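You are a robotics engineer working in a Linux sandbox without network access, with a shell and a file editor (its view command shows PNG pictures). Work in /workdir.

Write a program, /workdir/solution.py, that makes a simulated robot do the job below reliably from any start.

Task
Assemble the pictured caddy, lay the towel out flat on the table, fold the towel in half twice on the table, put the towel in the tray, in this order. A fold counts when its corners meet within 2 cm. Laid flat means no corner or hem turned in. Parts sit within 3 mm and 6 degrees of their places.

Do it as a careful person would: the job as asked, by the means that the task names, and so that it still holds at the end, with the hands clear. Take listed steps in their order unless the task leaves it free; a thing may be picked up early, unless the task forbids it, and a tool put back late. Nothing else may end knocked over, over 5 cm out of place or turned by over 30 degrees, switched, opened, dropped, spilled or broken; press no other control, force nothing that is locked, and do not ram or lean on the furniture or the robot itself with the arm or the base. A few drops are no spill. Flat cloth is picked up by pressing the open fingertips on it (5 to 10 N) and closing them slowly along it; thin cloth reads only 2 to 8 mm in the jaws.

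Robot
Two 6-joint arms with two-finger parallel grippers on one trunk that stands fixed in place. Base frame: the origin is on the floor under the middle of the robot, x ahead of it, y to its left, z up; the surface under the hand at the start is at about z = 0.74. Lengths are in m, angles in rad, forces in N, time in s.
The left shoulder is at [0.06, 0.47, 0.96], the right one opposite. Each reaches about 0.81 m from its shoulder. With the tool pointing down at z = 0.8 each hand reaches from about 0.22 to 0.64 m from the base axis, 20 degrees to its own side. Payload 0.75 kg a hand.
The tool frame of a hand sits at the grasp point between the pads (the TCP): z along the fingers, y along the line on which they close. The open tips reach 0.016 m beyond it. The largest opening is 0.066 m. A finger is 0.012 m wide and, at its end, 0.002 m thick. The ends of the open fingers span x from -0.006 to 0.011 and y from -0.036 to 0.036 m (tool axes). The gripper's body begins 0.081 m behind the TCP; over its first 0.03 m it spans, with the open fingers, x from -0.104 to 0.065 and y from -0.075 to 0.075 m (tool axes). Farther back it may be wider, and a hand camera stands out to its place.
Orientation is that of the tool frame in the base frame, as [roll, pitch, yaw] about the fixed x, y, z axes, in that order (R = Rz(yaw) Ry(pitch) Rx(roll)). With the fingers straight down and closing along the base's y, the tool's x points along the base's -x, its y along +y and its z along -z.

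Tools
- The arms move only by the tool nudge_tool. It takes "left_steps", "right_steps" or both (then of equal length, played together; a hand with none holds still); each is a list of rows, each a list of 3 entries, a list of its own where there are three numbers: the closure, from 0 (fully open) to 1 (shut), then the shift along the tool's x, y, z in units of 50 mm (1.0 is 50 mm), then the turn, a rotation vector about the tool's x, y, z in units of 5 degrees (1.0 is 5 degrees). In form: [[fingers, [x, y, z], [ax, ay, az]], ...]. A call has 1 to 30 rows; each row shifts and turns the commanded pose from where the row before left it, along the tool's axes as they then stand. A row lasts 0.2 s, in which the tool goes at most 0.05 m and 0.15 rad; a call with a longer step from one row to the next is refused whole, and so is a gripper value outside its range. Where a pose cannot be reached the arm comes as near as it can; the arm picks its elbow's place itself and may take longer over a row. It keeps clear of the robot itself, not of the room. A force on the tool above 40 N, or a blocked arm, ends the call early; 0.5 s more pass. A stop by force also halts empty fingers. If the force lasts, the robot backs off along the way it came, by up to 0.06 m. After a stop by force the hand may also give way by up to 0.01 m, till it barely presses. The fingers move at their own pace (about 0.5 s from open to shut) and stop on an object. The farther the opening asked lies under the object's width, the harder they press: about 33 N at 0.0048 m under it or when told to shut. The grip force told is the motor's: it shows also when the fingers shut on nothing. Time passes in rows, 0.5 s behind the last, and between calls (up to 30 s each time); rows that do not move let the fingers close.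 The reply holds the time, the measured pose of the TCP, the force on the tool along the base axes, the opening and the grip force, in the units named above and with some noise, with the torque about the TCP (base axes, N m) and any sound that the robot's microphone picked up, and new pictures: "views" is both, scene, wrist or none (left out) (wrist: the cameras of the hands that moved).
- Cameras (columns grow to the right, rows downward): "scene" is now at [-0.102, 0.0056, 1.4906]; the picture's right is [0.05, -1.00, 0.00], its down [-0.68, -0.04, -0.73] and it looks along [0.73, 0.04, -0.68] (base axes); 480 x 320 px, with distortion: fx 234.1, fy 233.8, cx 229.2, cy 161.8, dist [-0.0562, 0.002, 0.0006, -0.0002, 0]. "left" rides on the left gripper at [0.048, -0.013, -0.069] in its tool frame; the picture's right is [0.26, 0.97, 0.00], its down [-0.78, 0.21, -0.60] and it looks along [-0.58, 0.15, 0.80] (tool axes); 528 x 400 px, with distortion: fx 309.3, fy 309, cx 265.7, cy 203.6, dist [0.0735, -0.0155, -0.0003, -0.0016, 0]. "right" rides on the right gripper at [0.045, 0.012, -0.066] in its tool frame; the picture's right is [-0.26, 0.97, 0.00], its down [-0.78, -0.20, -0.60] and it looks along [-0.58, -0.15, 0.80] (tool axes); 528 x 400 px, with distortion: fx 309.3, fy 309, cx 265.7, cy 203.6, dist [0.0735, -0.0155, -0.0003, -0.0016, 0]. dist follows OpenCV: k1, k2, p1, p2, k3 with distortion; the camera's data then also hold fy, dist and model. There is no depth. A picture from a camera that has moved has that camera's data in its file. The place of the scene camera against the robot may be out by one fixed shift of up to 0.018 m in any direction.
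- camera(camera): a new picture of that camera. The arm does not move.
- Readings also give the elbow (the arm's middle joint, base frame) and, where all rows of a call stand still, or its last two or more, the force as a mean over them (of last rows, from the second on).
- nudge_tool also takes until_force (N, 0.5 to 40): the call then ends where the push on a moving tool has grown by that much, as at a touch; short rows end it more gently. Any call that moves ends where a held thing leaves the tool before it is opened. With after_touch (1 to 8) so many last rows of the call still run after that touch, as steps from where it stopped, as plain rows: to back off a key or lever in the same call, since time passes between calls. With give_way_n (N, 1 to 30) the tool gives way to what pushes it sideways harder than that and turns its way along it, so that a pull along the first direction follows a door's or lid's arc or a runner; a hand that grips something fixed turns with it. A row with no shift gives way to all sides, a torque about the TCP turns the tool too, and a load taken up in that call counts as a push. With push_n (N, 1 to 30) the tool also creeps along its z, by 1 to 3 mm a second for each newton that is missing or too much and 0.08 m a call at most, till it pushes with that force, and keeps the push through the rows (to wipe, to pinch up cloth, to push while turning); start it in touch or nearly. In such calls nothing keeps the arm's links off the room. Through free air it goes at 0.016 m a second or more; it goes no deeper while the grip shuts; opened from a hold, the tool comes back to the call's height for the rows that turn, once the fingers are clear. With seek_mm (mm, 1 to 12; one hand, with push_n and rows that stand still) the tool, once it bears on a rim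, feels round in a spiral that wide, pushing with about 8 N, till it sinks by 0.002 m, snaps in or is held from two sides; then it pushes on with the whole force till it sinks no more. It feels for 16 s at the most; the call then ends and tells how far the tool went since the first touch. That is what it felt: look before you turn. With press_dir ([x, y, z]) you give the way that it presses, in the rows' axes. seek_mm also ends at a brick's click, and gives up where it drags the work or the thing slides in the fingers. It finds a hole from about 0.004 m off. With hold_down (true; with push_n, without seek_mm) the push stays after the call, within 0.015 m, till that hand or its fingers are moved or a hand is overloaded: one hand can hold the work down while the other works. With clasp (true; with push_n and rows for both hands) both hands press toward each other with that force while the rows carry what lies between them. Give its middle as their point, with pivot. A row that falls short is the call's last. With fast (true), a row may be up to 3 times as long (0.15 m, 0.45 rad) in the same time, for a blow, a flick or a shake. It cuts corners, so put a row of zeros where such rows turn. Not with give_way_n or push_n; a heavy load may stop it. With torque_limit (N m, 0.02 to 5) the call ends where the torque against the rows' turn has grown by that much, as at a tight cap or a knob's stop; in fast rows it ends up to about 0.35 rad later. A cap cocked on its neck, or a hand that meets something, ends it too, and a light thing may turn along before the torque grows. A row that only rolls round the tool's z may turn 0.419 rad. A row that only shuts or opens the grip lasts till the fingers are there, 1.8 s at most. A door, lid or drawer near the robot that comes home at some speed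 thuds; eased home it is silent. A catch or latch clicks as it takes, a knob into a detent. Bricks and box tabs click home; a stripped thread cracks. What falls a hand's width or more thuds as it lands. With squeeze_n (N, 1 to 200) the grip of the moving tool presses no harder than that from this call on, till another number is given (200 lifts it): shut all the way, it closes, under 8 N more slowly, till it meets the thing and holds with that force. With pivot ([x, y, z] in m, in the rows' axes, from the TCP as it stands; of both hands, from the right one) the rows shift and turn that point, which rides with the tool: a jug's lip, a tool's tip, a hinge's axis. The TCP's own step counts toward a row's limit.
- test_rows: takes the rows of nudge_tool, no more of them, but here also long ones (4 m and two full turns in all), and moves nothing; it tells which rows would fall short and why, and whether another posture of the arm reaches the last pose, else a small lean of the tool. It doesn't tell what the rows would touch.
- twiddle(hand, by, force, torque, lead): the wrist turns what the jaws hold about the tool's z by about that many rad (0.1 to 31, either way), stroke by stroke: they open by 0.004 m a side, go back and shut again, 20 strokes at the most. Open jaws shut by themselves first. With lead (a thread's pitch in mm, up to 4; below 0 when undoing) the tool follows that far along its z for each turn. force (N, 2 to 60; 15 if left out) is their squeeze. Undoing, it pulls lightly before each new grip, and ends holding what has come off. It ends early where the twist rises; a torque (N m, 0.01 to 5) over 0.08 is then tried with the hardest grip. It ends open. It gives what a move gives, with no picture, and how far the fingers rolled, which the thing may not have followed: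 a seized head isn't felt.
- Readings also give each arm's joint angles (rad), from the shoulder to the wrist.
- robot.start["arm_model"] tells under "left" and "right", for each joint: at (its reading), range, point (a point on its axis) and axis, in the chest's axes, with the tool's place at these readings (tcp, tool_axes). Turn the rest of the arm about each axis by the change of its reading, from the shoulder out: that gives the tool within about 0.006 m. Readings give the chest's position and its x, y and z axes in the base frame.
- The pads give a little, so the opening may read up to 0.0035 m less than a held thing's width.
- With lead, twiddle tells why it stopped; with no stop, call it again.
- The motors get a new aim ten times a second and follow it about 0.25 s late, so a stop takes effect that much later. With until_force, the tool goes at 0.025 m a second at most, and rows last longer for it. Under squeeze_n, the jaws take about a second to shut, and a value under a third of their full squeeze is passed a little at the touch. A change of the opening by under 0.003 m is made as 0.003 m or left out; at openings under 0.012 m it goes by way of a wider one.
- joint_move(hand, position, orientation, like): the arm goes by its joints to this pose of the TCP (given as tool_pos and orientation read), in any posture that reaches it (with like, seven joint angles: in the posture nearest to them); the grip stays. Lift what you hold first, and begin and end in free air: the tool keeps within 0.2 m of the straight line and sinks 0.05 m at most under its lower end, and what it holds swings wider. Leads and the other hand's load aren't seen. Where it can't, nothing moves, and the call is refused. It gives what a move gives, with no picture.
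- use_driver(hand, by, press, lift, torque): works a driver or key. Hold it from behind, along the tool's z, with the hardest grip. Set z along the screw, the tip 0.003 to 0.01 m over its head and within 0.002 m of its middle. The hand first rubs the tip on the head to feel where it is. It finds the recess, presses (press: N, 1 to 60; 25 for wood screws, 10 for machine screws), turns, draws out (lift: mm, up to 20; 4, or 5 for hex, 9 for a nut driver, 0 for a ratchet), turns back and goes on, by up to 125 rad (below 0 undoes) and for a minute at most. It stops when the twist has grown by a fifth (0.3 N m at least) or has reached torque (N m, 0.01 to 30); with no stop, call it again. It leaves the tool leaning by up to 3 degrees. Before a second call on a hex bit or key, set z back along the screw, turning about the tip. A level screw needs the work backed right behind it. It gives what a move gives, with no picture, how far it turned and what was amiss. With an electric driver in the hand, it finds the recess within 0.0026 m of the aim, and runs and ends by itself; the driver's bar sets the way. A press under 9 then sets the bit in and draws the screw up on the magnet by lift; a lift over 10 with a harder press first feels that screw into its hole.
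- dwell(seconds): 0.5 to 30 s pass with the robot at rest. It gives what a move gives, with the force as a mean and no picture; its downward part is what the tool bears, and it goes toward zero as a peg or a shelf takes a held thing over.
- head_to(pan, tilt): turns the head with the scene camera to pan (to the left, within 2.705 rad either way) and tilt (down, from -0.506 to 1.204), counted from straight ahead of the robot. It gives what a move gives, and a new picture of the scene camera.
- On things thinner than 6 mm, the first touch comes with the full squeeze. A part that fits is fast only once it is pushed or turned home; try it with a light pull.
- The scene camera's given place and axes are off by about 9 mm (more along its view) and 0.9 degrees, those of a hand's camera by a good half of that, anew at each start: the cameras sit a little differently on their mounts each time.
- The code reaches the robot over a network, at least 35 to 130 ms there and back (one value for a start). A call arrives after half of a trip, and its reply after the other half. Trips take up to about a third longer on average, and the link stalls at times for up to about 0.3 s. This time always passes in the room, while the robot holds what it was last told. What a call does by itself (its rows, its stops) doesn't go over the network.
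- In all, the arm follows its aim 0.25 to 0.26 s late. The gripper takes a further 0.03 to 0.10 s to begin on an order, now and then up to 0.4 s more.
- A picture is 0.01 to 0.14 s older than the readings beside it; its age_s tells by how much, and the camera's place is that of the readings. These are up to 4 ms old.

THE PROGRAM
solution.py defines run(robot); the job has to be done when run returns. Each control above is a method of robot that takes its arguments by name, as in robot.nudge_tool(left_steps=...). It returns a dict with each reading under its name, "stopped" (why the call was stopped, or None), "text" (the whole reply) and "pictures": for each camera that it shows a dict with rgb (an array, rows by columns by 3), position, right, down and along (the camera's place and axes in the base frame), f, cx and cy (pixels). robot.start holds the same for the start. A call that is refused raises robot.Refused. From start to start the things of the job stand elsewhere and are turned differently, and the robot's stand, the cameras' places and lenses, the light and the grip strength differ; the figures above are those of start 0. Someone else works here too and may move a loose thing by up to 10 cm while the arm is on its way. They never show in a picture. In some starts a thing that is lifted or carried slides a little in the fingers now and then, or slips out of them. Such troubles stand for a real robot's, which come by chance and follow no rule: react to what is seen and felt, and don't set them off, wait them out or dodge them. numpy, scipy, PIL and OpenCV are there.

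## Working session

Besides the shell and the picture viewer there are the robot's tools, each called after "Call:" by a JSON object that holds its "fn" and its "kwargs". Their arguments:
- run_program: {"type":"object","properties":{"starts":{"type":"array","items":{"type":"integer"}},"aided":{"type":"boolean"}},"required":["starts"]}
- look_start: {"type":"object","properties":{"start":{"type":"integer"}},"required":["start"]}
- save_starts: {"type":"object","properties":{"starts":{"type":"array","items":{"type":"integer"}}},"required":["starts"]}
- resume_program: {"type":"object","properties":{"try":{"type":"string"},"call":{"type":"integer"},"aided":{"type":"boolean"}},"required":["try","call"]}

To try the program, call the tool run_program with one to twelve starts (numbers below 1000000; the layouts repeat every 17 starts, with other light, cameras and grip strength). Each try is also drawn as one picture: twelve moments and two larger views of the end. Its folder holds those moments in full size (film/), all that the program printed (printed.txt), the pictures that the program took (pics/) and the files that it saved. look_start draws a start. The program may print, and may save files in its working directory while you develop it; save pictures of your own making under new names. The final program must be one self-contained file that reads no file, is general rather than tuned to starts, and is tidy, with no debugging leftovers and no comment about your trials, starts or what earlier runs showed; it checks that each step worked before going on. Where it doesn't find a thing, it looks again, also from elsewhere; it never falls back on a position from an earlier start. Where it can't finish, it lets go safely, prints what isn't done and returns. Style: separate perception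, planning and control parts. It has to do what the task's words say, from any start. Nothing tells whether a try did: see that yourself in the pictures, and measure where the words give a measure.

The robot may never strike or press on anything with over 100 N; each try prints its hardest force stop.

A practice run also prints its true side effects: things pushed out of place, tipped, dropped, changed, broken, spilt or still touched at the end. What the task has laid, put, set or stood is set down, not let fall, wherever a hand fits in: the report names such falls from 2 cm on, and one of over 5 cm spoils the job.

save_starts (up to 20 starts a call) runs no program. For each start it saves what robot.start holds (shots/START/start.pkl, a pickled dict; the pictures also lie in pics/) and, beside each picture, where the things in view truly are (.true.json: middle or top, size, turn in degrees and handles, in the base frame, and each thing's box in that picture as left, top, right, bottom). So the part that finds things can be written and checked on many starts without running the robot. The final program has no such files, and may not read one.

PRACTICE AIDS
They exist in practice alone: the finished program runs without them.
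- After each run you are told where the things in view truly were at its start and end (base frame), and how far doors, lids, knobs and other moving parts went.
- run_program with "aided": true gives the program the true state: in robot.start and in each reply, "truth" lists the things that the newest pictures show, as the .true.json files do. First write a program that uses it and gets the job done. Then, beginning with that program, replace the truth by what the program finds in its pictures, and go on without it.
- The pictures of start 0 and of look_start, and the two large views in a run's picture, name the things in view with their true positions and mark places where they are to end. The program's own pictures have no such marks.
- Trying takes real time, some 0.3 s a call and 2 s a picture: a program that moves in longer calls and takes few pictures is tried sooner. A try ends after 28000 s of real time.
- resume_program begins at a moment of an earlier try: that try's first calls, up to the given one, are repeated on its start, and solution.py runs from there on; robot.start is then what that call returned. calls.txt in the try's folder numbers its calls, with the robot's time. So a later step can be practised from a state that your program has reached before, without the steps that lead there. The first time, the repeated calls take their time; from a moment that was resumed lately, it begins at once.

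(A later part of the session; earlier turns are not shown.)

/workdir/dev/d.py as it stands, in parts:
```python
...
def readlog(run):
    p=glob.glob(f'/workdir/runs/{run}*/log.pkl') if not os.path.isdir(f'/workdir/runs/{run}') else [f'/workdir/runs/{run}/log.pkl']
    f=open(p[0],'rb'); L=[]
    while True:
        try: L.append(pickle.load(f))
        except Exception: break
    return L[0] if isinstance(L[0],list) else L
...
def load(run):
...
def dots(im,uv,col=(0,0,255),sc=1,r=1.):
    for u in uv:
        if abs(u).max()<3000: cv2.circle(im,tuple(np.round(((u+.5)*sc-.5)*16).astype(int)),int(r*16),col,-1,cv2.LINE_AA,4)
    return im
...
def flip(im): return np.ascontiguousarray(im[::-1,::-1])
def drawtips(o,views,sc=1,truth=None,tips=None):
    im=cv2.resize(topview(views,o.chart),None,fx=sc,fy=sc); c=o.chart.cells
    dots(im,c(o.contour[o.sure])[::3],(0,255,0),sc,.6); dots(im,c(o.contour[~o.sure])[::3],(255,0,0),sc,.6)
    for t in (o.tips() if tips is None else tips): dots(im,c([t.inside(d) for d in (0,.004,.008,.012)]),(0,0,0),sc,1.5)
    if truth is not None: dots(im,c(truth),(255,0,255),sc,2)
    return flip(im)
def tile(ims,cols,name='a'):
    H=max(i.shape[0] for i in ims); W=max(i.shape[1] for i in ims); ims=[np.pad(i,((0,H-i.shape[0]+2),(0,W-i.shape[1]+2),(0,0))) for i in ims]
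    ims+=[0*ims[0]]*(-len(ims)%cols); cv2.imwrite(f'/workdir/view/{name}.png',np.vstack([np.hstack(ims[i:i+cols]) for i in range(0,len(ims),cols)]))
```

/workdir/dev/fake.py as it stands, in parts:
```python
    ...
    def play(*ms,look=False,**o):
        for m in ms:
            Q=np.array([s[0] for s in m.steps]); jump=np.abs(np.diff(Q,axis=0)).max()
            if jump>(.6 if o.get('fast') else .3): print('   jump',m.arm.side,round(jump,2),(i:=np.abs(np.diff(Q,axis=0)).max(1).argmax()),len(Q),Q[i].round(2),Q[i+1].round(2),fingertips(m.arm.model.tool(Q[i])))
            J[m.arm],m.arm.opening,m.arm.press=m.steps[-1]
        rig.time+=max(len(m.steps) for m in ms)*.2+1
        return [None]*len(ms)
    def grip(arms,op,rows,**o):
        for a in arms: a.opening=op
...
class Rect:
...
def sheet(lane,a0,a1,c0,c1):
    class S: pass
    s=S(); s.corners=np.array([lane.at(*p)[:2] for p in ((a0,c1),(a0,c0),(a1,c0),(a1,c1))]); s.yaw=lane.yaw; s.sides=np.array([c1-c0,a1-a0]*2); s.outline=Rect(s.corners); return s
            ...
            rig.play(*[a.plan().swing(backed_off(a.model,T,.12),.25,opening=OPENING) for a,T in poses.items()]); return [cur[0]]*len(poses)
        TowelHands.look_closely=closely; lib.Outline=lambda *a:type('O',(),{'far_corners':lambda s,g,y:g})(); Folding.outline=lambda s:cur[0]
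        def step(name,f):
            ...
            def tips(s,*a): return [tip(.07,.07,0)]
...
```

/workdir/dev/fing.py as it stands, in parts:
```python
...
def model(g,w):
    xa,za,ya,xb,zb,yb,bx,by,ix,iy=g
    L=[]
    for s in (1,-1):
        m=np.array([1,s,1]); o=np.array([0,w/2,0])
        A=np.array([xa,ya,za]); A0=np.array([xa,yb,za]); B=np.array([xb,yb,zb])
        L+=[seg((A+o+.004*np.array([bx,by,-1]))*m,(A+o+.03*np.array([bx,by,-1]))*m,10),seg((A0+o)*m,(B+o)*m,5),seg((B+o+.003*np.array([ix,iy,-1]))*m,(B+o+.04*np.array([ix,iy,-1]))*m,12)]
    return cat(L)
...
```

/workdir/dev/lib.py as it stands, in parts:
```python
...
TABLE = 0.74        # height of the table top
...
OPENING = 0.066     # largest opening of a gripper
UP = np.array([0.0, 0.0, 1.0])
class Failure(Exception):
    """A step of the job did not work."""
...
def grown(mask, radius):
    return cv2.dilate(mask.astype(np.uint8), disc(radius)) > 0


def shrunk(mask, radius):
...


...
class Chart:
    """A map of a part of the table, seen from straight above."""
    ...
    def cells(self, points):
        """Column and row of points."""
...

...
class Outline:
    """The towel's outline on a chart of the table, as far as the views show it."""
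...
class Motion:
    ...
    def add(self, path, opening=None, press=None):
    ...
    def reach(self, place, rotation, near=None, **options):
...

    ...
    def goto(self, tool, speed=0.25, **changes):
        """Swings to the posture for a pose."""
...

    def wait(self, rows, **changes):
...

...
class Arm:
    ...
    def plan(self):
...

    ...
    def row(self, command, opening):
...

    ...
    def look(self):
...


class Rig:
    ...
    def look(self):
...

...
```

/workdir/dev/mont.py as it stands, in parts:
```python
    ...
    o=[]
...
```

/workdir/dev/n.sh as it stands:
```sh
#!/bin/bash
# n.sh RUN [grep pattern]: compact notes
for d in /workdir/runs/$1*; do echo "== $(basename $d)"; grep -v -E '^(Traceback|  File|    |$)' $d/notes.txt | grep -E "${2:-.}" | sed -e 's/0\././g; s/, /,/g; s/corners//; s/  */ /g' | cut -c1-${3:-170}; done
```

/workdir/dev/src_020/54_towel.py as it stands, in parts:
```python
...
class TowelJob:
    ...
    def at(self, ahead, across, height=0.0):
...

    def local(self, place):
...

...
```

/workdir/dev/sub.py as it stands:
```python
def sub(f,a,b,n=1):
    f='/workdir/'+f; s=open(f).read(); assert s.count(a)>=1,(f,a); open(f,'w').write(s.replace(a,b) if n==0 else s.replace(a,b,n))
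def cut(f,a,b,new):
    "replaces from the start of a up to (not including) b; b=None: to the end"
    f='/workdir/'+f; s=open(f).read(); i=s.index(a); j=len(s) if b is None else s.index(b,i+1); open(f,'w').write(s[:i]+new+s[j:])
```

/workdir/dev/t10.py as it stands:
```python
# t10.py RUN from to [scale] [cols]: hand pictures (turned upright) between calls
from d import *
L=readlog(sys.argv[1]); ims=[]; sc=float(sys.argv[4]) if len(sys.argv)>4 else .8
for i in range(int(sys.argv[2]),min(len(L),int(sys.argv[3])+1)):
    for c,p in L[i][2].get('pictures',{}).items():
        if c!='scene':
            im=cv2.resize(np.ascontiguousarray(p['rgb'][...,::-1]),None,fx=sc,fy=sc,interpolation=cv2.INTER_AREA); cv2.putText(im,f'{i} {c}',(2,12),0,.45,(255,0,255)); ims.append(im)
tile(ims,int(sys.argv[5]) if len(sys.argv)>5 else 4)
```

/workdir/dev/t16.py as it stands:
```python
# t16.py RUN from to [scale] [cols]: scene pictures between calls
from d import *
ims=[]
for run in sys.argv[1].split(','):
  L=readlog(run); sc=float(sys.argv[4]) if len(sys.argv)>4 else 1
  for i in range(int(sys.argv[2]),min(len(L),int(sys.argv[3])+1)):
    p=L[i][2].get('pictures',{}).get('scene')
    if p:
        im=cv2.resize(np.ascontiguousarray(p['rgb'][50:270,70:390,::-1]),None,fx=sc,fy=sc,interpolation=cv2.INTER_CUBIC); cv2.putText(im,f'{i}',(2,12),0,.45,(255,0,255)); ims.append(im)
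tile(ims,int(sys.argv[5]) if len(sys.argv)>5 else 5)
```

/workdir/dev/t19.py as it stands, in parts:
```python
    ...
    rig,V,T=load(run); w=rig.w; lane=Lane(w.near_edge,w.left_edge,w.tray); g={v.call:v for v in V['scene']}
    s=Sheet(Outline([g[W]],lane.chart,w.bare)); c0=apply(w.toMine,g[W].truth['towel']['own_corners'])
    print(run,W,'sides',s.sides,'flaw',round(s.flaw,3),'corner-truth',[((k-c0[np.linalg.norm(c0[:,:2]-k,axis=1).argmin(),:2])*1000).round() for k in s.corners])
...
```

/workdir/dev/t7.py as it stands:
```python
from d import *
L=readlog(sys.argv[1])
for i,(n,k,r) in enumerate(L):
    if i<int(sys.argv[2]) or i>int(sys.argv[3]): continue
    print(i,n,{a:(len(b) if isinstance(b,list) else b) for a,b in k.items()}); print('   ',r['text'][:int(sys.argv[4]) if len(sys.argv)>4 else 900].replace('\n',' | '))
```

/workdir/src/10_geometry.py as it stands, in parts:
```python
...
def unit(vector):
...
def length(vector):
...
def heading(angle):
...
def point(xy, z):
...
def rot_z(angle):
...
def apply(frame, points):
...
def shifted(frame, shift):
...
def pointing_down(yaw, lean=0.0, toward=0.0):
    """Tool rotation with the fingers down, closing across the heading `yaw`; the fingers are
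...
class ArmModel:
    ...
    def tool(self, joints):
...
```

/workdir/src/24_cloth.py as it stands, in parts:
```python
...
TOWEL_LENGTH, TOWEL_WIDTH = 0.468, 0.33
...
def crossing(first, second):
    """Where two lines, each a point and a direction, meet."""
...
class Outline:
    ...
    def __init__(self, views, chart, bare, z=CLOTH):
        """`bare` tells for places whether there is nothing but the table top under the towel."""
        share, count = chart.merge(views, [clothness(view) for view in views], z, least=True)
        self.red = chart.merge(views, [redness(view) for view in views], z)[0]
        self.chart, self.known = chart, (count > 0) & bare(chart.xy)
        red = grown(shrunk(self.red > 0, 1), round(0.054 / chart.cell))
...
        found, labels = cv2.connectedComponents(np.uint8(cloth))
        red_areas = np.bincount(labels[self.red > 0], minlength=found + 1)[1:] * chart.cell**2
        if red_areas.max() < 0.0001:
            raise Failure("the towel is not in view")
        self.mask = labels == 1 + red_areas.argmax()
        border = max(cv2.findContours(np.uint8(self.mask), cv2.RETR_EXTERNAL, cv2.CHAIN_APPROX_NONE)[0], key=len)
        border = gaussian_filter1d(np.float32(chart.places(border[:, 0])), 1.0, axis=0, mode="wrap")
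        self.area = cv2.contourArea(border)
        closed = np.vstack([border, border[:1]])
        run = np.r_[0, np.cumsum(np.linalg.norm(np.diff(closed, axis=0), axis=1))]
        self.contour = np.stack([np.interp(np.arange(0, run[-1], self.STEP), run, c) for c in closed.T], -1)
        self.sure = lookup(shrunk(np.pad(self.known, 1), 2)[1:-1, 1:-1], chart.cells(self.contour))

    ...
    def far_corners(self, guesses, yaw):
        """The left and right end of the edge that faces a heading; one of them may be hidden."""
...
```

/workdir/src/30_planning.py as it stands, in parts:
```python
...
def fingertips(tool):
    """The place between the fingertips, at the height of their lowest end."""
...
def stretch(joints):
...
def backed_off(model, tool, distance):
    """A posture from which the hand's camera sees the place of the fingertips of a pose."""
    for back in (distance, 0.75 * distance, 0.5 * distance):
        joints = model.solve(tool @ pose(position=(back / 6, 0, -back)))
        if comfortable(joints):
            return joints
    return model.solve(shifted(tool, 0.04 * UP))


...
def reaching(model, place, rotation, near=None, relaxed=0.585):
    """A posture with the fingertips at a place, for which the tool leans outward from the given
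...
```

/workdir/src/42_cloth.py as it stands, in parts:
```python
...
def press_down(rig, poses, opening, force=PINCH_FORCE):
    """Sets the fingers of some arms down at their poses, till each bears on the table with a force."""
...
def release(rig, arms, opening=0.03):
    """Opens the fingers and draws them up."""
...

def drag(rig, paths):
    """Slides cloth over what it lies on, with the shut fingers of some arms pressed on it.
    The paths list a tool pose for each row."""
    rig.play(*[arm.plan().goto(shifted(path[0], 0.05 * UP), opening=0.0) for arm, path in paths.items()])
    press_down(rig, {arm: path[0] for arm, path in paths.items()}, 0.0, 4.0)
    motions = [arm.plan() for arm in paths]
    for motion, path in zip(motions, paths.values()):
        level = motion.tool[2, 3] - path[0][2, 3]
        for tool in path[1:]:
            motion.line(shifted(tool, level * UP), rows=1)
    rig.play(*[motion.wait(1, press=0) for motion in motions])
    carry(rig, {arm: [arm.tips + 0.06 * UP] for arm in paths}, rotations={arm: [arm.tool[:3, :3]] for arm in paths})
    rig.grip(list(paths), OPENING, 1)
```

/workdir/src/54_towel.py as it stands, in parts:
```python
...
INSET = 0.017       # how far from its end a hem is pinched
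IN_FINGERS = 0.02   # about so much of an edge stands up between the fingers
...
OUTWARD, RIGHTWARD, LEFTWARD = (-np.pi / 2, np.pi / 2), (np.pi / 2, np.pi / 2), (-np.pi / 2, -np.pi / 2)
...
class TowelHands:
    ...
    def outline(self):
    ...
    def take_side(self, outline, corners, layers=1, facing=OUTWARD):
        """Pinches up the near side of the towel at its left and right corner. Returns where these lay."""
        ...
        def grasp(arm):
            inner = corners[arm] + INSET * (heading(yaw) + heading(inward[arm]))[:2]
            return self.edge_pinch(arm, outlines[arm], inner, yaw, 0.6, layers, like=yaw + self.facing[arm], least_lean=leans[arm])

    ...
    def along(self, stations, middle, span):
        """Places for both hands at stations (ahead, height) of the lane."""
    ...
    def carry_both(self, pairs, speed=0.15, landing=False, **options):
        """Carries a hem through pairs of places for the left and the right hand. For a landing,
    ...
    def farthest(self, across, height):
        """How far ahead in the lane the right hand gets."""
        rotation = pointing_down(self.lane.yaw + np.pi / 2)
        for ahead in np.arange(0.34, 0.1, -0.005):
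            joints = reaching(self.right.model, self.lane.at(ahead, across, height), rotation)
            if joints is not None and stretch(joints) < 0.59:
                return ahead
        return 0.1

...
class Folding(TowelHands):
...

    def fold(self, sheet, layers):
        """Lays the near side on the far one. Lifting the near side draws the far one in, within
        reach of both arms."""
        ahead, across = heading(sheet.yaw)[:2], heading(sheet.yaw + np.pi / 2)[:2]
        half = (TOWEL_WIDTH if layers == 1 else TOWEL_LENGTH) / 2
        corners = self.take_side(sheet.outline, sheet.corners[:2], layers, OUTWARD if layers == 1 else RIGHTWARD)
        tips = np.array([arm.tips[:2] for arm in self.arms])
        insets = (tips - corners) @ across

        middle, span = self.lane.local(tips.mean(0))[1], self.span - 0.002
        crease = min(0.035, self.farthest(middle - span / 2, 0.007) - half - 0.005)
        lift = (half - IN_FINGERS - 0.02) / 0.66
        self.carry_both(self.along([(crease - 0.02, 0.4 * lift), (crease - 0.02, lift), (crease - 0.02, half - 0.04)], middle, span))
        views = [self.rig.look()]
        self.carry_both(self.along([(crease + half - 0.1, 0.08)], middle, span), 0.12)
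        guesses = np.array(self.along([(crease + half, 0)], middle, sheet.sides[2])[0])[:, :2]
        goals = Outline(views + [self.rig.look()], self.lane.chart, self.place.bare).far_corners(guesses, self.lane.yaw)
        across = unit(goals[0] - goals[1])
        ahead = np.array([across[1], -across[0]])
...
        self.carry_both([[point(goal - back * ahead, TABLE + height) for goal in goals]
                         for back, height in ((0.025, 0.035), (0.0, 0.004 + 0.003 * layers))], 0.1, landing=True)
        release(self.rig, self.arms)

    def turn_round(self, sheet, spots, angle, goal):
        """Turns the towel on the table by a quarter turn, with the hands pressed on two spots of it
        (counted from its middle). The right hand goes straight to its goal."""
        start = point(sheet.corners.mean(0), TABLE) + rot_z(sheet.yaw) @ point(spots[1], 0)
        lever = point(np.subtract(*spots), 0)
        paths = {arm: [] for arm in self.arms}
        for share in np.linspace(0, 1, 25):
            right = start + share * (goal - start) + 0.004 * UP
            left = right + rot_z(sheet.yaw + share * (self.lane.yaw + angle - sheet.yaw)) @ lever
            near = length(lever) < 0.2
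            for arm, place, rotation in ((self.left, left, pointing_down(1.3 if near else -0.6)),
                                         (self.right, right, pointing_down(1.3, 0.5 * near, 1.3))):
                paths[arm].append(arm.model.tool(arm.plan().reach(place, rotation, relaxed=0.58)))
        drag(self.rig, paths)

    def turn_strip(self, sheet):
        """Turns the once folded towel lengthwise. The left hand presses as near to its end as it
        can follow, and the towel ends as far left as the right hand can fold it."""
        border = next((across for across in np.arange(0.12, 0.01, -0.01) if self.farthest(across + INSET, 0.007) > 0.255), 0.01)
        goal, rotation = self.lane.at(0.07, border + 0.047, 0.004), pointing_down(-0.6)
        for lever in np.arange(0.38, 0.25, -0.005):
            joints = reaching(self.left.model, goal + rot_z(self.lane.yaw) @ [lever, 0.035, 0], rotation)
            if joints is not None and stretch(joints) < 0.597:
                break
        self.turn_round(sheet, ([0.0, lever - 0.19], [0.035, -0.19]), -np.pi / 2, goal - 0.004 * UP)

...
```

Call:
{"fn": "resume_program", "kwargs": {"try": "026_start1", "call": 146, "aided": true}}

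```text
start 1: the program ran to its end; ended at 402 s after 8 calls; force stops 0; side effects: tea towel is still touched; picture: runs/027_start1/film.png
truly, at the start (base frame, m): sink caddy middle [0.382, -0.482, 0.751], turned 73.0 degrees; soap grid middle [0.548, -0.432, 0.758], turned -6.0 degrees; brush cup middle [0.506, -0.5, 0.773], turned -93.0 degrees; olive soap middle [0.642, -0.377, 0.76], turned 99.0 degrees; pot brush middle [0.578, -0.516, 0.79], turned 177.0 degrees; towel middle [0.515, 0.301, 0.762], its own corners [[0.542, 0.238, 0.745], [0.424, 0.237, 0.741], [0.56, 0.283, 0.781], [0.676, 0.394, 0.741]], 25% lying open; table top [0.695, -0.36, 0.74], turned 90.0 degrees; towel tray top [0.542, -0.145, 0.744], turned -77.0 degrees; tray middle [0.542, -0.145, 0.754], turned -77.0 degrees; yellow soap board middle [0.556, -0.445, 0.744], turned -93.0 degrees
truly, at the end (base frame, m): sink caddy middle [0.382, -0.482, 0.751], turned 73.0 degrees; soap grid middle [0.548, -0.432, 0.758], turned -6.0 degrees; brush cup middle [0.506, -0.5, 0.773], turned -93.0 degrees; olive soap middle [0.642, -0.377, 0.76], turned 99.0 degrees; pot brush middle [0.578, -0.516, 0.79], turned 177.0 degrees; towel middle [0.436, 0.273, 0.743], its own corners [[0.53, 0.041, 0.749], [0.513, 0.042, 0.744], [0.513, 0.497, 0.751], [0.503, 0.509, 0.741]], 52% lying open; table top [0.695, -0.36, 0.74], turned 90.0 degrees; tray middle [0.542, -0.145, 0.754], turned -77.0 degrees
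EXC Failure('the left arm cannot reach [0.7  0.13 0.76]')
```

```bash
cd /workdir/dev && cat ../runs/027_start1/notes.txt | cut -c1-220; python t7.py 027_start1 2 8 500
```

```text
survey # 1 t 378 [[529, 42, 9], [513, 44, 4], [514, 498, 11], [504, 510, 1]] open 0.51 top 0.759
  sheet [476, 164, 478, 166] yaw 2 flaw 9 blunt [7, 8, 6, 4] ang [79, 85, 85, 106] area 0.52
Traceback (most recent call last):
  File "solution.py", line 1804, in run
    try: fn(Log(robot))
         ~~^^^^^^^^^^^^
  File "solution.py", line 1884, in run
    if sheet.sides[0]>.4: F.turn_strip(sheet); sheet=Sheet(F.survey()); note('TURNED')
                          ~~~~~~~~~~~~^^^^^^^
  File "solution.py", line 1755, in turn_strip
    self.turn_round(sheet, ([0.0, lever - 0.19], [0.035, -0.19]), -np.pi / 2, goal - 0.004 * UP)
    ~~~~~~~~~~~~~~~^^^^^^^^^^^^^^^^^^^^^^^^^^^^^^^^^^^^^^^^^^^^^^^^^^^^^^^^^^^^^^^^^^^^^^^^^^^^^
  File "solution.py", line 1744, in turn_round
    drag(self.rig, paths)
    ~~~~^^^^^^^^^^^^^^^^^
  File "solution.py", line 1354, in drag
    motion.line(shifted(tool, level * UP), rows=1)
    ~~~~~~~~~~~^^^^^^^^^^^^^^^^^^^^^^^^^^^^^^^^^^^
  File "solution.py", line 1098, in line
    raise Failure(f"the {self.arm.side} arm cannot reach {target[:3, 3].round(2)}")
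<run_path>.Failure: the left arm cannot reach [0.7  0.13 0.76]

wall 47 cpu 9
2 joint_move {'hand': 'left', 'position': 3, 'orientation': 3, 'like': 7}
    t: 386.4 | left_tool_pos: [0.2092, 0.5417, 1.1651] | left_orientation: [-3.138, 0.292, -2.695] | left_ft_force: [0.0, -1.6, 0.3] | left_torque: [0.0, 0.1, 0.04] | left_grip_width: 0.0304 | left_gripper_force: 0.1 | left_joint angles: [-0.456, -0.745, 0.0, 1.847, 0.007, 1.749, -0.009] | left_elbow: [-0.083, 0.4001, 1.221] | right_tool_pos: [0.1945, -0.5627, 1.1673] | right_orientation: [-3.135, 0.291, 2.543] | right_ft_force: [-0.3, 2.1, -2.3] | right_torque: [-0.07, 0.03, -0.08] | right_grip_width: 0.0296 | right_gripper_f
3 joint_move {'hand': 'right', 'position': 3, 'orientation': 3, 'like': 7}
    t: 387.2 | left_tool_pos: [0.2091, 0.542, 1.1652] | left_orientation: [-3.138, 0.292, -2.697] | left_ft_force: [-0.7, -1.2, -0.6] | left_torque: [0.02, 0.14, 0.1] | left_grip_width: 0.0304 | left_gripper_force: 0.1 | left_joint angles: [-0.459, -0.745, 0.0, 1.847, 0.009, 1.749, -0.012] | left_elbow: [-0.083, 0.3989, 1.2209] | right_tool_pos: [0.1943, -0.5626, 1.1673] | right_orientation: [-3.135, 0.29, 2.543] | right_ft_force: [-0.1, 1.3, -4.2] | right_torque: [-0.18, -0.16, -0.05] | right_grip_width: 0.0296 | right_grippe
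4 nudge_tool {'left_steps': 30, 'right_steps': 30}
    t: 394.4 | left_tool_pos: [0.4396, 0.4296, 0.815] | left_orientation: [-3.082, 0.009, 2.62] | left_ft_force: [-0.6, 0.7, 1.2] | left_torque: [-0.02, 0.25, 0.03] | left_grip_width: 0.0 | left_gripper_force: 19.7 | left_joint angles: [0.077, 0.372, 0.0, 1.944, 0.075, 0.845, -0.497] | left_elbow: [0.2241, 0.4572, 1.218] | right_tool_pos: [0.5389, 0.0123, 0.8876] | right_orientation: [-2.844, 0.558, -1.862] | right_ft_force: [-14.9, -17.2, -0.6] | right_torque: [0.2, -0.11, 0.01] | right_grip_width: 0.0027 | right_gripper_forc
5 nudge_tool {'left_steps': 7, 'right_steps': 7}
    t: 396.6 | left_tool_pos: [0.4399, 0.4295, 0.8151] | left_orientation: [-3.084, 0.011, 2.618] | left_ft_force: [-0.1, 0.1, 0.6] | left_torque: [-0.04, 0.2, 0.03] | left_grip_width: 0.0 | left_gripper_force: 19.3 | left_joint angles: [0.077, 0.372, 0.0, 1.944, 0.075, 0.845, -0.497] | left_elbow: [0.2241, 0.4572, 1.218] | right_tool_pos: [0.4755, 0.0955, 0.8222] | right_orientation: [-2.803, 0.576, -1.665] | right_ft_force: [8.0, 12.3, 0.0] | right_torque: [-0.13, 0.0, 0.0] | right_grip_width: 0.0 | right_gripper_force: 19.8
6 nudge_tool {'left_steps': 9, 'right_steps': 9}
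    t: 398.9 | left_tool_pos: [0.4361, 0.4312, 0.7618] | left_orientation: [-3.082, -0.01, 2.628] | left_ft_force: [-0.8, -0.3, 3.0] | left_mean force: [0.62, -0.07, 3.55] | left_torque: [0.06, 0.0, -0.06] | left_grip_width: 0.0 | left_gripper_force: 19.3 | left_joint angles: [0.077, 0.501, 0.0, 1.962, 0.073, 0.716, -0.494] | left_elbow: [0.2559, 0.4549, 1.195] | right_tool_pos: [0.4722, 0.0924, 0.7667] | right_orientation: [-2.82, 0.562, -1.672] | right_ft_force: [7.0, 8.1, 5.3] | right_mean force: [3.85, 6.21, 4.66] | right_
7 nudge_tool {'left_steps': 5, 'right_steps': 5}
    t: 400.5 | left_tool_pos: [0.4332, 0.4314, 0.7587] | left_orientation: [-3.079, -0.017, 2.628] | left_ft_force: [4.1, -0.7, 6.3] | left_mean force: [4.82, -0.16, 5.75] | left_torque: [0.03, 0.28, -0.07] | left_grip_width: 0.0 | left_gripper_force: 19.5 | left_joint angles: [0.077, 0.506, 0.0, 1.965, 0.075, 0.714, -0.494] | left_elbow: [0.257, 0.4549, 1.1929] | right_tool_pos: [0.4721, 0.0925, 0.7666] | right_orientation: [-2.82, 0.562, -1.672] | right_ft_force: [3.3, 5.2, 6.6] | right_mean force: [3.91, 5.74, 6.88] | right
8 nudge_tool {'left_steps': 5, 'right_steps': 5}
    t: 402.1 | left_tool_pos: [0.4335, 0.4316, 0.7584] | left_orientation: [-3.08, -0.014, 2.628] | left_ft_force: [8.1, -1.4, 13.4] | left_mean force: [8.04, -0.77, 13.03] | left_torque: [0.09, 0.26, -0.1] | left_grip_width: 0.0 | left_gripper_force: 20.0 | left_joint angles: [0.077, 0.506, 0.0, 1.969, 0.073, 0.709, -0.496] | left_elbow: [0.257, 0.4549, 1.1929] | right_tool_pos: [0.4722, 0.0926, 0.7664] | right_orientation: [-2.818, 0.564, -1.672] | right_ft_force: [11.4, 14.3, 6.9] | right_mean force: [10.53, 14.72, 7.84] | 
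```

```bash
cd /workdir/dev && cat > e.py <<'E'
from sub import *
cut('src/42_cloth.py',"def drag(",None,'''def drag(rig, paths, rotations):
    """Slides cloth over what it lies on, with the shut fingers of some arms pressed on it.
    The paths list a place for each row."""
    starts = {arm: arm.model.tool(arm.plan().reach(path[0], rotations[arm])) for arm, path in paths.items()}
    rig.play(*[arm.plan().goto(shifted(tool, 0.05 * UP), opening=0.0) for arm, tool in starts.items()])
    press_down(rig, starts, 0.0, 4.0)
    motions = []
    for arm, path in paths.items():
        motion, sunk = arm.plan(), arm.tips[2] - path[0][2]
        for place in path[1:]:
            motion.add([motion.reach(place + sunk * UP, rotations[arm], motion.steps[-1][0])])
        motions.append(motion.wait(1, press=0))
    rig.play(*motions)
    release(rig, list(paths), 0.0)
    rig.grip(list(paths), OPENING, 1)
''')
f='src/54_towel.py'
cut(f,"        paths = {arm: [] for arm in self.arms}","    def turn_strip",'''        shares, near = np.linspace(0, 1, 25), length(lever) < 0.2
        rights = [start + share * (goal - start) + 0.004 * UP for share in shares]
        yaws = sheet.yaw + shares * (self.lane.yaw + angle - sheet.yaw)
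        drag(self.rig, {self.left: [right + rot_z(yaw) @ lever for right, yaw in zip(rights, yaws)], self.right: rights},
             {self.left: pointing_down(1.3 if near else -0.6), self.right: pointing_down(1.3, 0.5 * near, 1.3)})

''')
E
python e.py && python build.py w4 && python fake.py 1 5 2>&1 | grep -E '==|turn|Error|FAIL|jump'
```

```text
== 1 lane [0.294 0.035] 0.502 tray [ 0.541 -0.144] 13
   turn ok 192 [([0.415, 0.092], 52), ([0.07, 0.057], 16)]
   turn2 ok 237 [([0.135, 0.225], 0), ([0.135, 0.045], 29)]
== 5 lane [ 0.295 -0.05 ] 0.49 tray [ 0.544 -0.252] -10
   turn ok 191 [([0.425, 0.192], 47), ([0.07, 0.157], 21)]
   turn2 ok 237 [([0.135, 0.265], 0), ([0.135, 0.085], 29)]
```

Call:
{"fn": "resume_program", "kwargs": {"try": "026_start1", "call": 146, "aided": true}}

```text
start 1: the program ran to its end; ended at 402 s after 8 calls; force stops 0; side effects: tea towel is still touched; picture: runs/028_start1/film.png
truly, at the start (base frame, m): sink caddy middle [0.382, -0.482, 0.751], turned 73.0 degrees; soap grid middle [0.548, -0.432, 0.758], turned -6.0 degrees; brush cup middle [0.506, -0.5, 0.773], turned -93.0 degrees; olive soap middle [0.642, -0.377, 0.76], turned 99.0 degrees; pot brush middle [0.578, -0.516, 0.79], turned 177.0 degrees; towel middle [0.515, 0.301, 0.762], its own corners [[0.542, 0.238, 0.745], [0.424, 0.237, 0.741], [0.56, 0.283, 0.781], [0.676, 0.394, 0.741]], 25% lying open; table top [0.695, -0.36, 0.74], turned 90.0 degrees; towel tray top [0.542, -0.145, 0.744], turned -77.0 degrees; tray middle [0.542, -0.145, 0.754], turned -77.0 degrees; yellow soap board middle [0.556, -0.445, 0.744], turned -93.0 degrees
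truly, at the end (base frame, m): sink caddy middle [0.382, -0.482, 0.751], turned 73.0 degrees; soap grid middle [0.548, -0.432, 0.758], turned -6.0 degrees; brush cup middle [0.506, -0.5, 0.773], turned -93.0 degrees; olive soap middle [0.642, -0.377, 0.76], turned 99.0 degrees; pot brush middle [0.578, -0.516, 0.79], turned 177.0 degrees; towel middle [0.436, 0.273, 0.743], its own corners [[0.53, 0.041, 0.749], [0.513, 0.042, 0.744], [0.513, 0.497, 0.751], [0.503, 0.509, 0.741]], 51% lying open; table top [0.695, -0.36, 0.74], turned 90.0 degrees; tray middle [0.542, -0.145, 0.754], turned -77.0 degrees
EXC Failure('the left arm cannot reach [0.71 0.13 0.74]')
```

```bash
cd /workdir/dev && cat > e.py <<'E'
from sub import *
sub('src/42_cloth.py','''            motion.add([motion.reach(place + sunk * UP, rotations[arm], motion.steps[-1][0])])
''','''            joints = reaching(arm.model, place + sunk * UP, rotations[arm], motion.steps[-1][0])
            motion.add([motion.steps[-1][0] if joints is None else joints])
''')
sub('src/54_towel.py',"stretch(joints) < 0.597:","stretch(joints) < 0.594:")
sub('src/54_towel.py',"border + 0.047, 0.004), pointing","border + 0.047), pointing")
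sub('src/54_towel.py',"goal - 0.004 * UP)","goal)")
E
python e.py && python build.py w4 && python fake.py 1 5 2>&1 | grep -E '==|turn|Error|FAIL|jump'
```

```text
== 1 lane [0.294 0.035] 0.502 tray [ 0.541 -0.144] 13
   turn ok 192 [([0.41, 0.092], 48), ([0.07, 0.057], 16)]
   turn2 ok 238 [([0.135, 0.225], 0), ([0.135, 0.045], 29)]
== 5 lane [ 0.295 -0.05 ] 0.49 tray [ 0.544 -0.252] -10
   turn ok 191 [([0.425, 0.192], 47), ([0.07, 0.157], 21)]
   turn2 ok 237 [([0.135, 0.265], 0), ([0.135, 0.085], 29)]
```

Call:
{"fn": "resume_program", "kwargs": {"try": "026_start1", "call": 146, "aided": true}}

```text
start 1: the program ran to its end; ended at 462 s after 36 calls; force stops 0; side effects: tea towel is still touched; picture: runs/029_start1/film.png
truly, at the start (base frame, m): sink caddy middle [0.382, -0.482, 0.751], turned 73.0 degrees; soap grid middle [0.548, -0.432, 0.758], turned -6.0 degrees; brush cup middle [0.506, -0.5, 0.773], turned -93.0 degrees; olive soap middle [0.642, -0.377, 0.76], turned 99.0 degrees; pot brush middle [0.578, -0.516, 0.79], turned 177.0 degrees; towel middle [0.515, 0.301, 0.762], its own corners [[0.542, 0.238, 0.745], [0.424, 0.237, 0.741], [0.56, 0.283, 0.781], [0.676, 0.394, 0.741]], 25% lying open; table top [0.695, -0.36, 0.74], turned 90.0 degrees; towel tray top [0.542, -0.145, 0.744], turned -77.0 degrees; tray middle [0.542, -0.145, 0.754], turned -77.0 degrees; yellow soap board middle [0.556, -0.445, 0.744], turned -93.0 degrees
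truly, at the end (base frame, m): sink caddy middle [0.382, -0.482, 0.751], turned 73.0 degrees; olive soap middle [0.642, -0.377, 0.76], turned 99.0 degrees; towel middle [0.432, 0.148, 0.758], its own corners [[0.457, 0.04, 0.833], [0.457, 0.058, 0.83], [0.56, 0.069, 0.751], [0.569, 0.074, 0.741]], 29% lying open; towel tray top [0.542, -0.145, 0.744], turned -77.0 degrees; tray middle [0.542, -0.145, 0.754], turned -77.0 degrees
EXC Failure('a place on the towel is out of reach')
```

```bash
cd /workdir/dev; ./n.sh 029 . 200; python t16.py 029_start1 0 200 1.05 5
```

```text
== 029_start1
survey # 1 t 378 [[529,42,9],[513,44,4],[514,498,11],[504,510,1]] open .51 top .759
 sheet [475,167,478,164] yaw 2 flaw 9 blunt [8,7,6,4] ang [76,88,83,108] area .52
survey # 15 t 419 [[327,37,9],[328,54,3],[778,54,11],[786,65,1]] open .5 top .762
 sheet [173,467,167,478] yaw 3 flaw 13 blunt [6,6,6,9] ang [92,89,95,78] area .52
TURNED
 stop # 22 stopped in row 5 (left hand): the held thing left the tool; the comman
 pinch # 26 l at [335,208] axis -175 lean 6 w .0 corner 1 [8,-147,6]
 pinch # 26 r at [341,59] axis -175 lean 32 w .0016 corner 1 [2,1,4]
 pinch # 32 l at [328,186] axis -175 lean 6 w .0031 corner 1 [19,-126,4]
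<run_path>.Failure: a place on the towel is out of reach
wall 260 cpu 10
```

View /workdir/view/a.png

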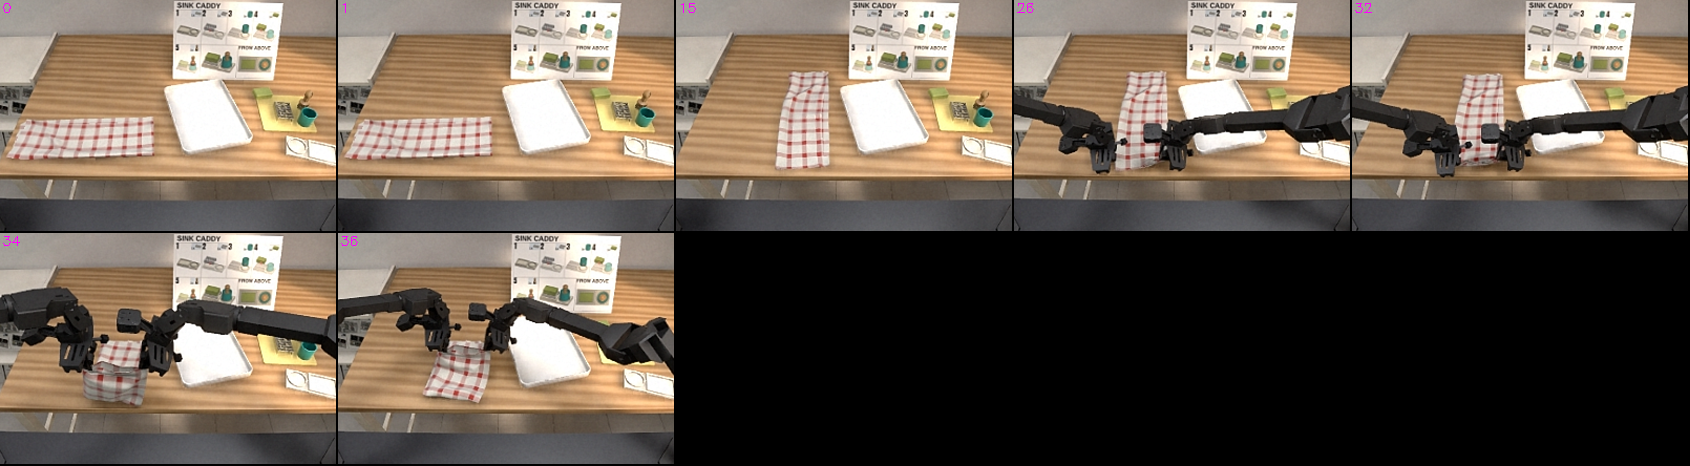

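```bash
cd /workdir/dev && python t10.py 029_start1 16 36 .8 3; python - <<'E'
from d import *
L=readlog('029_start1')
for i in range(17,33):
    n,k,r=L[i]
    if 'left_grip_width' in r: print(i,n,len(k.get('left_steps',[])),r['left_tool_pos'],r['left_grip_width'],r.get('left_mean force',r['left_ft_force']),'|',r['right_tool_pos'],r['right_grip_width'],r.get('right_mean force',r['right_ft_force']))
E
```

```text
17 nudge_tool 12 [0.3321, 0.2194, 0.7581] 0.046 [2.22, -2.27, 6.8] | [0.3344, 0.058, 0.7652] 0.0456 [3.88, 4.93, 9.84]
18 nudge_tool 5 [0.3321, 0.2195, 0.758] 0.0456 [2.86, -2.83, 11.31] | [0.3344, 0.0578, 0.7651] 0.0456 [0.99, 1.78, 8.14]
19 nudge_tool 0 [0.3321, 0.2196, 0.758] 0.0456 [2.62, -2.63, 11.04] | [0.3344, 0.0577, 0.765] 0.0452 [4.98, 7.39, 9.01]
20 nudge_tool 0 [0.3321, 0.2196, 0.758] 0.0456 [2.44, -3.02, 10.63] | [0.3347, 0.0572, 0.7648] 0.0456 [0.97, 1.02, 10.99]
21 nudge_tool 5 [0.32, 0.2178, 0.7561] 0.0016 [-10.46, -1.66, 16.93] | [0.3272, 0.0579, 0.7631] 0.0109 [-3.37, -1.75, 12.51]
22 nudge_tool 6 [0.3189, 0.2168, 0.7698] 0.0 [-3.3, 3.0, -0.6] | [0.3266, 0.0574, 0.775] 0.0016 [4.4, 6.0, -0.3]
23 joint_move 0 [0.3189, 0.2168, 0.7699] 0.0 [1.4, -1.8, -1.2] | [0.3265, 0.0573, 0.775] 0.0016 [3.6, 5.0, -0.5]
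24 joint_move 0 [0.3189, 0.2167, 0.7699] 0.0 [1.9, -1.1, -0.9] | [0.3265, 0.0569, 0.7748] 0.0016 [-0.9, -1.1, -1.9]
25 nudge_tool 4 [0.3343, 0.2164, 0.7691] 0.0 [3.0, -3.7, -1.4] | [0.3365, 0.0584, 0.7773] 0.0016 [-1.6, -4.4, -0.4]
27 nudge_tool 6 [0.3196, 0.1939, 0.8762] 0.0659 [4.5, -5.3, 1.6] | [0.3363, 0.0586, 0.7774] 0.0016 [1.6, 1.3, 0.2]
28 nudge_tool 12 [0.3255, 0.1979, 0.7579] 0.0456 [0.49, -0.03, 9.02] | [0.3361, 0.0586, 0.7773] 0.0016 [1.85, 1.75, -0.13]
29 nudge_tool 5 [0.3255, 0.198, 0.7579] 0.0456 [6.49, -5.89, 14.22] | [0.336, 0.0585, 0.7772] 0.0016 [1.48, 1.66, -0.45]
30 nudge_tool 5 [0.322, 0.1972, 0.7577] 0.0078 [-3.39, -1.56, 14.02] | [0.3355, 0.0587, 0.7771] 0.0016 [1.19, 1.55, -0.43]
31 nudge_tool 6 [0.3229, 0.196, 0.7708] 0.0031 [2.2, -1.4, -0.1] | [0.3354, 0.0588, 0.7771] 0.0016 [1.3, 2.5, -0.5]
```

View /workdir/view/a.png

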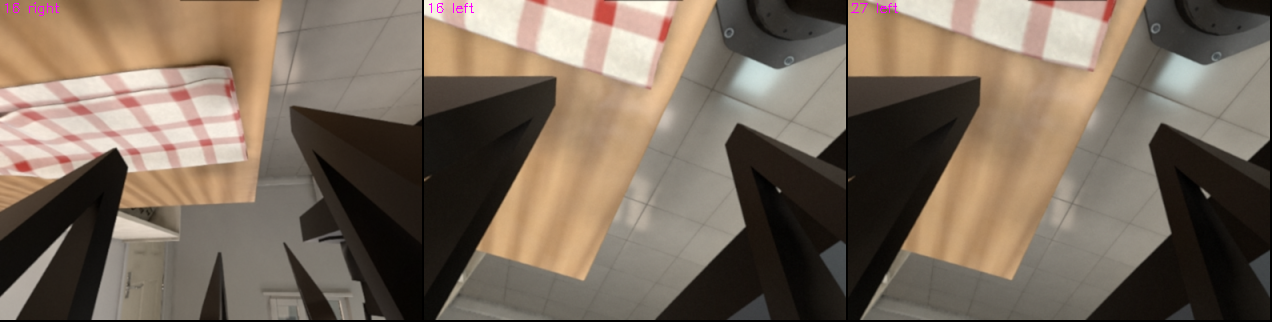

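```bash
cd /workdir/dev && cat > t20.py <<'E'
# t20.py RUN calls.. : close-up outlines (top views) of hand pictures, with the next pinch's fingertips
from d import *
ims=[]
for spec in sys.argv[1:]:
  run,calls=spec.split(':'); rig,V,T=load(run); w=rig.w; L=readlog(run)
  for side in ('left','right'):
    a=getattr(rig,side)
    for v in V[side]:
        if str(v.call) in calls.split(','):
            rig.reading.update(L[v.call+1][2]); T=a.tool; p=fingertips(T)[:2]
            o=Outline([v],Chart(p-.12,p+.12,.001),w.bare)
            im=flip(drawtips(o,[v],1.6,apply(w.toMine,v.truth['towel']['own_corners']),tips=[]))
            dots(im,o.chart.cells(np.array([p+s*T[:2,1]*a.width/2 for s in (1,-1)])),(0,0,255),1.6,3); im=flip(im)
            cv2.putText(im,f'{run} {v.call} {side} {p.round(3)}',(2,12),0,.45,(255,0,255)); ims.append(im)
tile(ims,4)
E
python t20.py 029_start1:16,27
```

```text
(no output)
```

View /workdir/view/a.png

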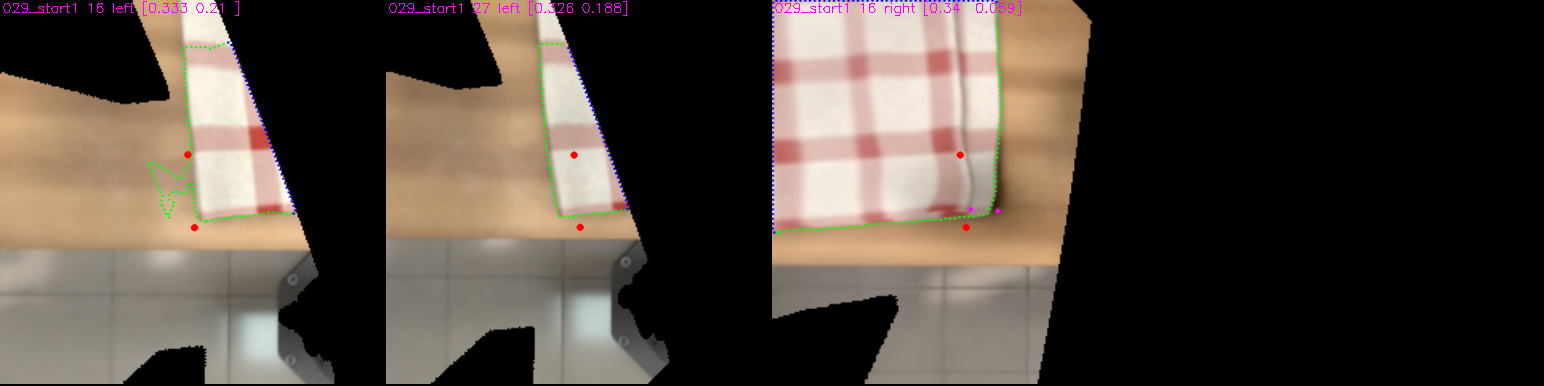

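```bash
cd /workdir/dev && cat > e.py <<'E'
from sub import *
f='src/24_cloth.py'
sub(f,'''        cloth = np.where(self.known, red, shrunk(red, round(0.05 / chart.cell))) & (share > 0.5)
''','''        beyond_sheen = grown(shrunk(share > 0.78, round(0.002 / chart.cell)), round(0.006 / chart.cell))
        cloth = np.where(self.known, red, shrunk(red, round(0.05 / chart.cell))) & beyond_sheen & (share > 0.5)
''')
sub('src/30_planning.py',"(back / 6, 0, -back)","(back / 3, 0, -back)")
f='src/54_towel.py'
sub(f,'''            inner = corners[arm] + INSET * (heading(yaw) + heading(inward[arm]))[:2]
''','''            inset = INSET + 0.008 * (layers == 2 and arm is self.right)
            inner = corners[arm] + (INSET * heading(yaw) + inset * heading(inward[arm]))[:2]
''')
cut(f,"    def fold(self","    def turn_round",'''    def draw_in(self, half, middle, span):
        """Lifts the held side till the far one has come within the right hand's reach. Returns how
        far ahead the far side then lies."""
        limit = self.farthest(middle - span / 2, 0.007) + IN_FINGERS
        far = min(0.035 + half, limit - 0.015)
        hands, lift = far - half - 0.02, (half - 0.04) / 0.6
        self.carry_both(self.along([(hands, 0.4 * lift)], middle, span))
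        for _ in range(3):
            self.carry_both(self.along([(hands, lift), (hands, half - 0.04)], middle, span))
            edge = self.outline().edge(self.lane.at(far, middle), self.lane.yaw, span / 2, 0.07)
            found = self.lane.local(crossing(edge, (self.lane.at(0, middle - span / 2)[:2], heading(self.lane.yaw)[:2])))[0]
            if found < limit:
                return found
            lift += found - far
        raise Failure("the towel's far side did not come within reach")

    def fold(self, sheet, layers):
        """Lays the near side on the far one."""
        half = (TOWEL_WIDTH if layers == 1 else TOWEL_LENGTH) / 2
        corners = self.take_side(sheet.outline, sheet.corners[:2], layers, OUTWARD if layers == 1 else RIGHTWARD)
        tips = np.array([arm.tips[:2] for arm in self.arms])
        insets = (tips - corners) @ heading(sheet.yaw + np.pi / 2)[:2]
        middle, span = self.lane.local(tips.mean(0))[1], self.span - 0.002
        far = self.draw_in(half, middle, span)
        views = [self.rig.look()]
        self.carry_both(self.along([(far - 0.11, 0.08)], middle, span), 0.12)
        guesses = np.array(self.along([(far, 0)], middle, sheet.sides[2])[0])[:, :2]
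        goals = Outline(views + [self.rig.look()], self.lane.chart, self.place.bare).far_corners(guesses, self.lane.yaw)
        across = unit(goals[0] - goals[1])
        ahead = np.array([across[1], -across[0]])
        goals += np.outer(insets, across) - (IN_FINGERS + 0.004) * ahead
        self.carry_both([[point(goal - back * ahead, TABLE + height) for goal in goals]
                         for back, height in ((0.025, 0.035), (0.0, 0.004 + 0.003 * layers))], 0.1, landing=True)
        release(self.rig, self.arms)

''')
sub(f,'''        raise Failure("the towel's far side did not come within reach")''','''        raise Failure("the towel's far side did not come within reach")''')
sub(f,'''            if joints is not None and stretch(joints) < 0.59:
                return ahead''','''            if joints is not None and stretch(joints) < 0.593:
                return ahead''')
sub('dev/fake.py',"Folding.outline=lambda s:cur[0]","Folding.outline=lambda s:cur[0]")
E
python e.py && python build.py w4 && python fake.py 1 3 5 2>&1 | grep -E '==|fold|Error|FAIL|jump'; python t20.py 029_start1:16,27 026_start8:77,109
```

```text
== 1 lane [0.294 0.035] 0.502 tray [ 0.541 -0.144] 13
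   fold1 ok 172 [([0.176, 0.451], 0), ([0.176, 0.017], 34)]
   fold2 ok 220 [([0.231, 0.162], 0), ([0.231, 0.039], 46)]
== 3 lane [0.247 0.1  ] 0.488 tray [ 0.471 -0.082] -16
   fold1 ok 171 [([0.176, 0.451], 0), ([0.176, 0.017], 43)]
   fold2 ok 219 [([0.201, 0.162], 0), ([0.201, 0.039], 46)]
== 5 lane [ 0.295 -0.05 ] 0.49 tray [ 0.544 -0.252] -10
   fold1 ok 172 [([0.176, 0.451], 0), ([0.176, 0.017], 11)]
   fold2 ok 219 [([0.231, 0.262], 0), ([0.231, 0.139], 54)]
```

Call:
{"fn": "resume_program", "kwargs": {"try": "029_start1", "call": 15, "aided": true}}

```text
start 1: the program ran to its end; ended at 45 s after 3 calls; force stops 0; side effects: tea towel is still touched; picture: runs/030_start1/film.png
truly, at the start (base frame, m): sink caddy middle [0.382, -0.482, 0.751], turned 73.0 degrees; soap grid middle [0.548, -0.432, 0.758], turned -6.0 degrees; brush cup middle [0.506, -0.5, 0.773], turned -93.0 degrees; olive soap middle [0.642, -0.377, 0.76], turned 99.0 degrees; pot brush middle [0.578, -0.516, 0.79], turned 177.0 degrees; towel middle [0.515, 0.301, 0.762], its own corners [[0.542, 0.238, 0.745], [0.424, 0.237, 0.741], [0.56, 0.283, 0.781], [0.676, 0.394, 0.741]], 25% lying open; table top [0.695, -0.36, 0.74], turned 90.0 degrees; towel tray top [0.542, -0.145, 0.744], turned -77.0 degrees; tray middle [0.542, -0.145, 0.754], turned -77.0 degrees; yellow soap board middle [0.556, -0.445, 0.744], turned -93.0 degrees
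truly, at the end (base frame, m): sink caddy middle [0.382, -0.482, 0.751], turned 73.0 degrees; soap grid middle [0.548, -0.432, 0.758], turned -6.0 degrees; brush cup middle [0.506, -0.5, 0.773], turned -93.0 degrees; olive soap middle [0.642, -0.377, 0.76], turned 99.0 degrees; pot brush middle [0.578, -0.516, 0.79], turned 177.0 degrees; towel middle [0.2, 0.54, 0.924], its own corners [[0.256, 0.575, 0.693], [0.203, 0.543, 0.686], [0.229, 0.501, 1.012], [0.241, 0.525, 1.057]], 10% lying open; table top [0.695, -0.36, 0.74], turned 90.0 degrees; towel tray top [0.542, -0.145, 0.744], turned -77.0 degrees
EXC Failure('the towel is not where it was seen')
```

```bash
cd /workdir/dev; ./n.sh 030 . 200; python t16.py 030_start1 0 200 1.05 5
```

```text
== 030_start1
survey # 3 t 45 [[260,580,-46],[206,545,-55],[230,506,271],[242,527,318]] open .1 top 1.173
<run_path>.Failure: the towel is not where it was seen
wall 30 cpu 0
```

View /workdir/view/a.png

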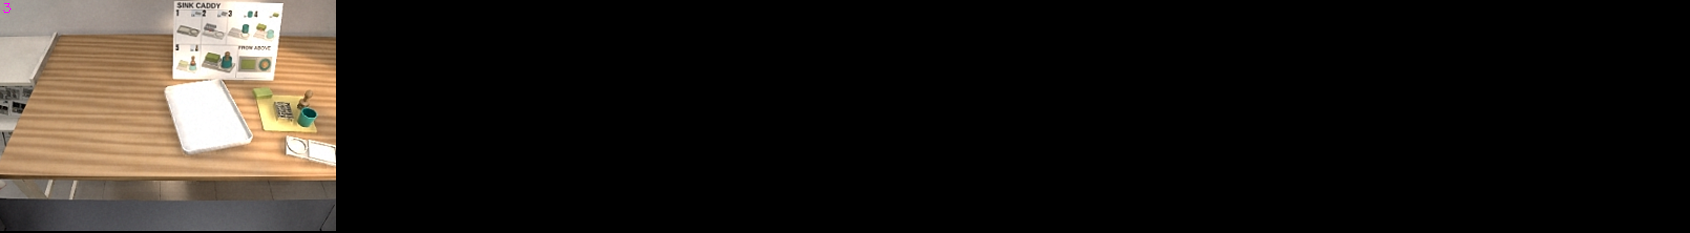

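Call:
{"fn": "resume_program", "kwargs": {"try": "029_start1", "call": 161, "aided": true}}

```text
start 1: the program ran to its end; ended at 492 s after 34 calls; force stops 0; side effects: none; picture: runs/031_start1/film.png
truly, at the start (base frame, m): sink caddy middle [0.382, -0.482, 0.751], turned 73.0 degrees; soap grid middle [0.548, -0.432, 0.758], turned -6.0 degrees; brush cup middle [0.506, -0.5, 0.773], turned -93.0 degrees; olive soap middle [0.642, -0.377, 0.76], turned 99.0 degrees; pot brush middle [0.578, -0.516, 0.79], turned 177.0 degrees; towel middle [0.515, 0.301, 0.762], its own corners [[0.542, 0.238, 0.745], [0.424, 0.237, 0.741], [0.56, 0.283, 0.781], [0.676, 0.394, 0.741]], 25% lying open; table top [0.695, -0.36, 0.74], turned 90.0 degrees; towel tray top [0.542, -0.145, 0.744], turned -77.0 degrees; tray middle [0.542, -0.145, 0.754], turned -77.0 degrees; yellow soap board middle [0.556, -0.445, 0.744], turned -93.0 degrees
truly, at the end (base frame, m): sink caddy middle [0.382, -0.482, 0.751], turned 73.0 degrees; soap grid middle [0.548, -0.432, 0.758], turned -6.0 degrees; brush cup middle [0.506, -0.5, 0.773], turned -93.0 degrees; olive soap middle [0.642, -0.377, 0.76], turned 99.0 degrees; pot brush middle [0.578, -0.516, 0.79], turned 177.0 degrees; towel middle [0.434, 0.16, 0.746], its own corners [[0.517, 0.261, 0.747], [0.509, 0.278, 0.751], [0.522, 0.25, 0.746], [0.521, 0.258, 0.741]], 26% lying open; table top [0.695, -0.36, 0.74], turned 90.0 degrees; towel tray top [0.542, -0.145, 0.744], turned -77.0 degrees
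EXC Failure('a place on the towel is out of reach')
```

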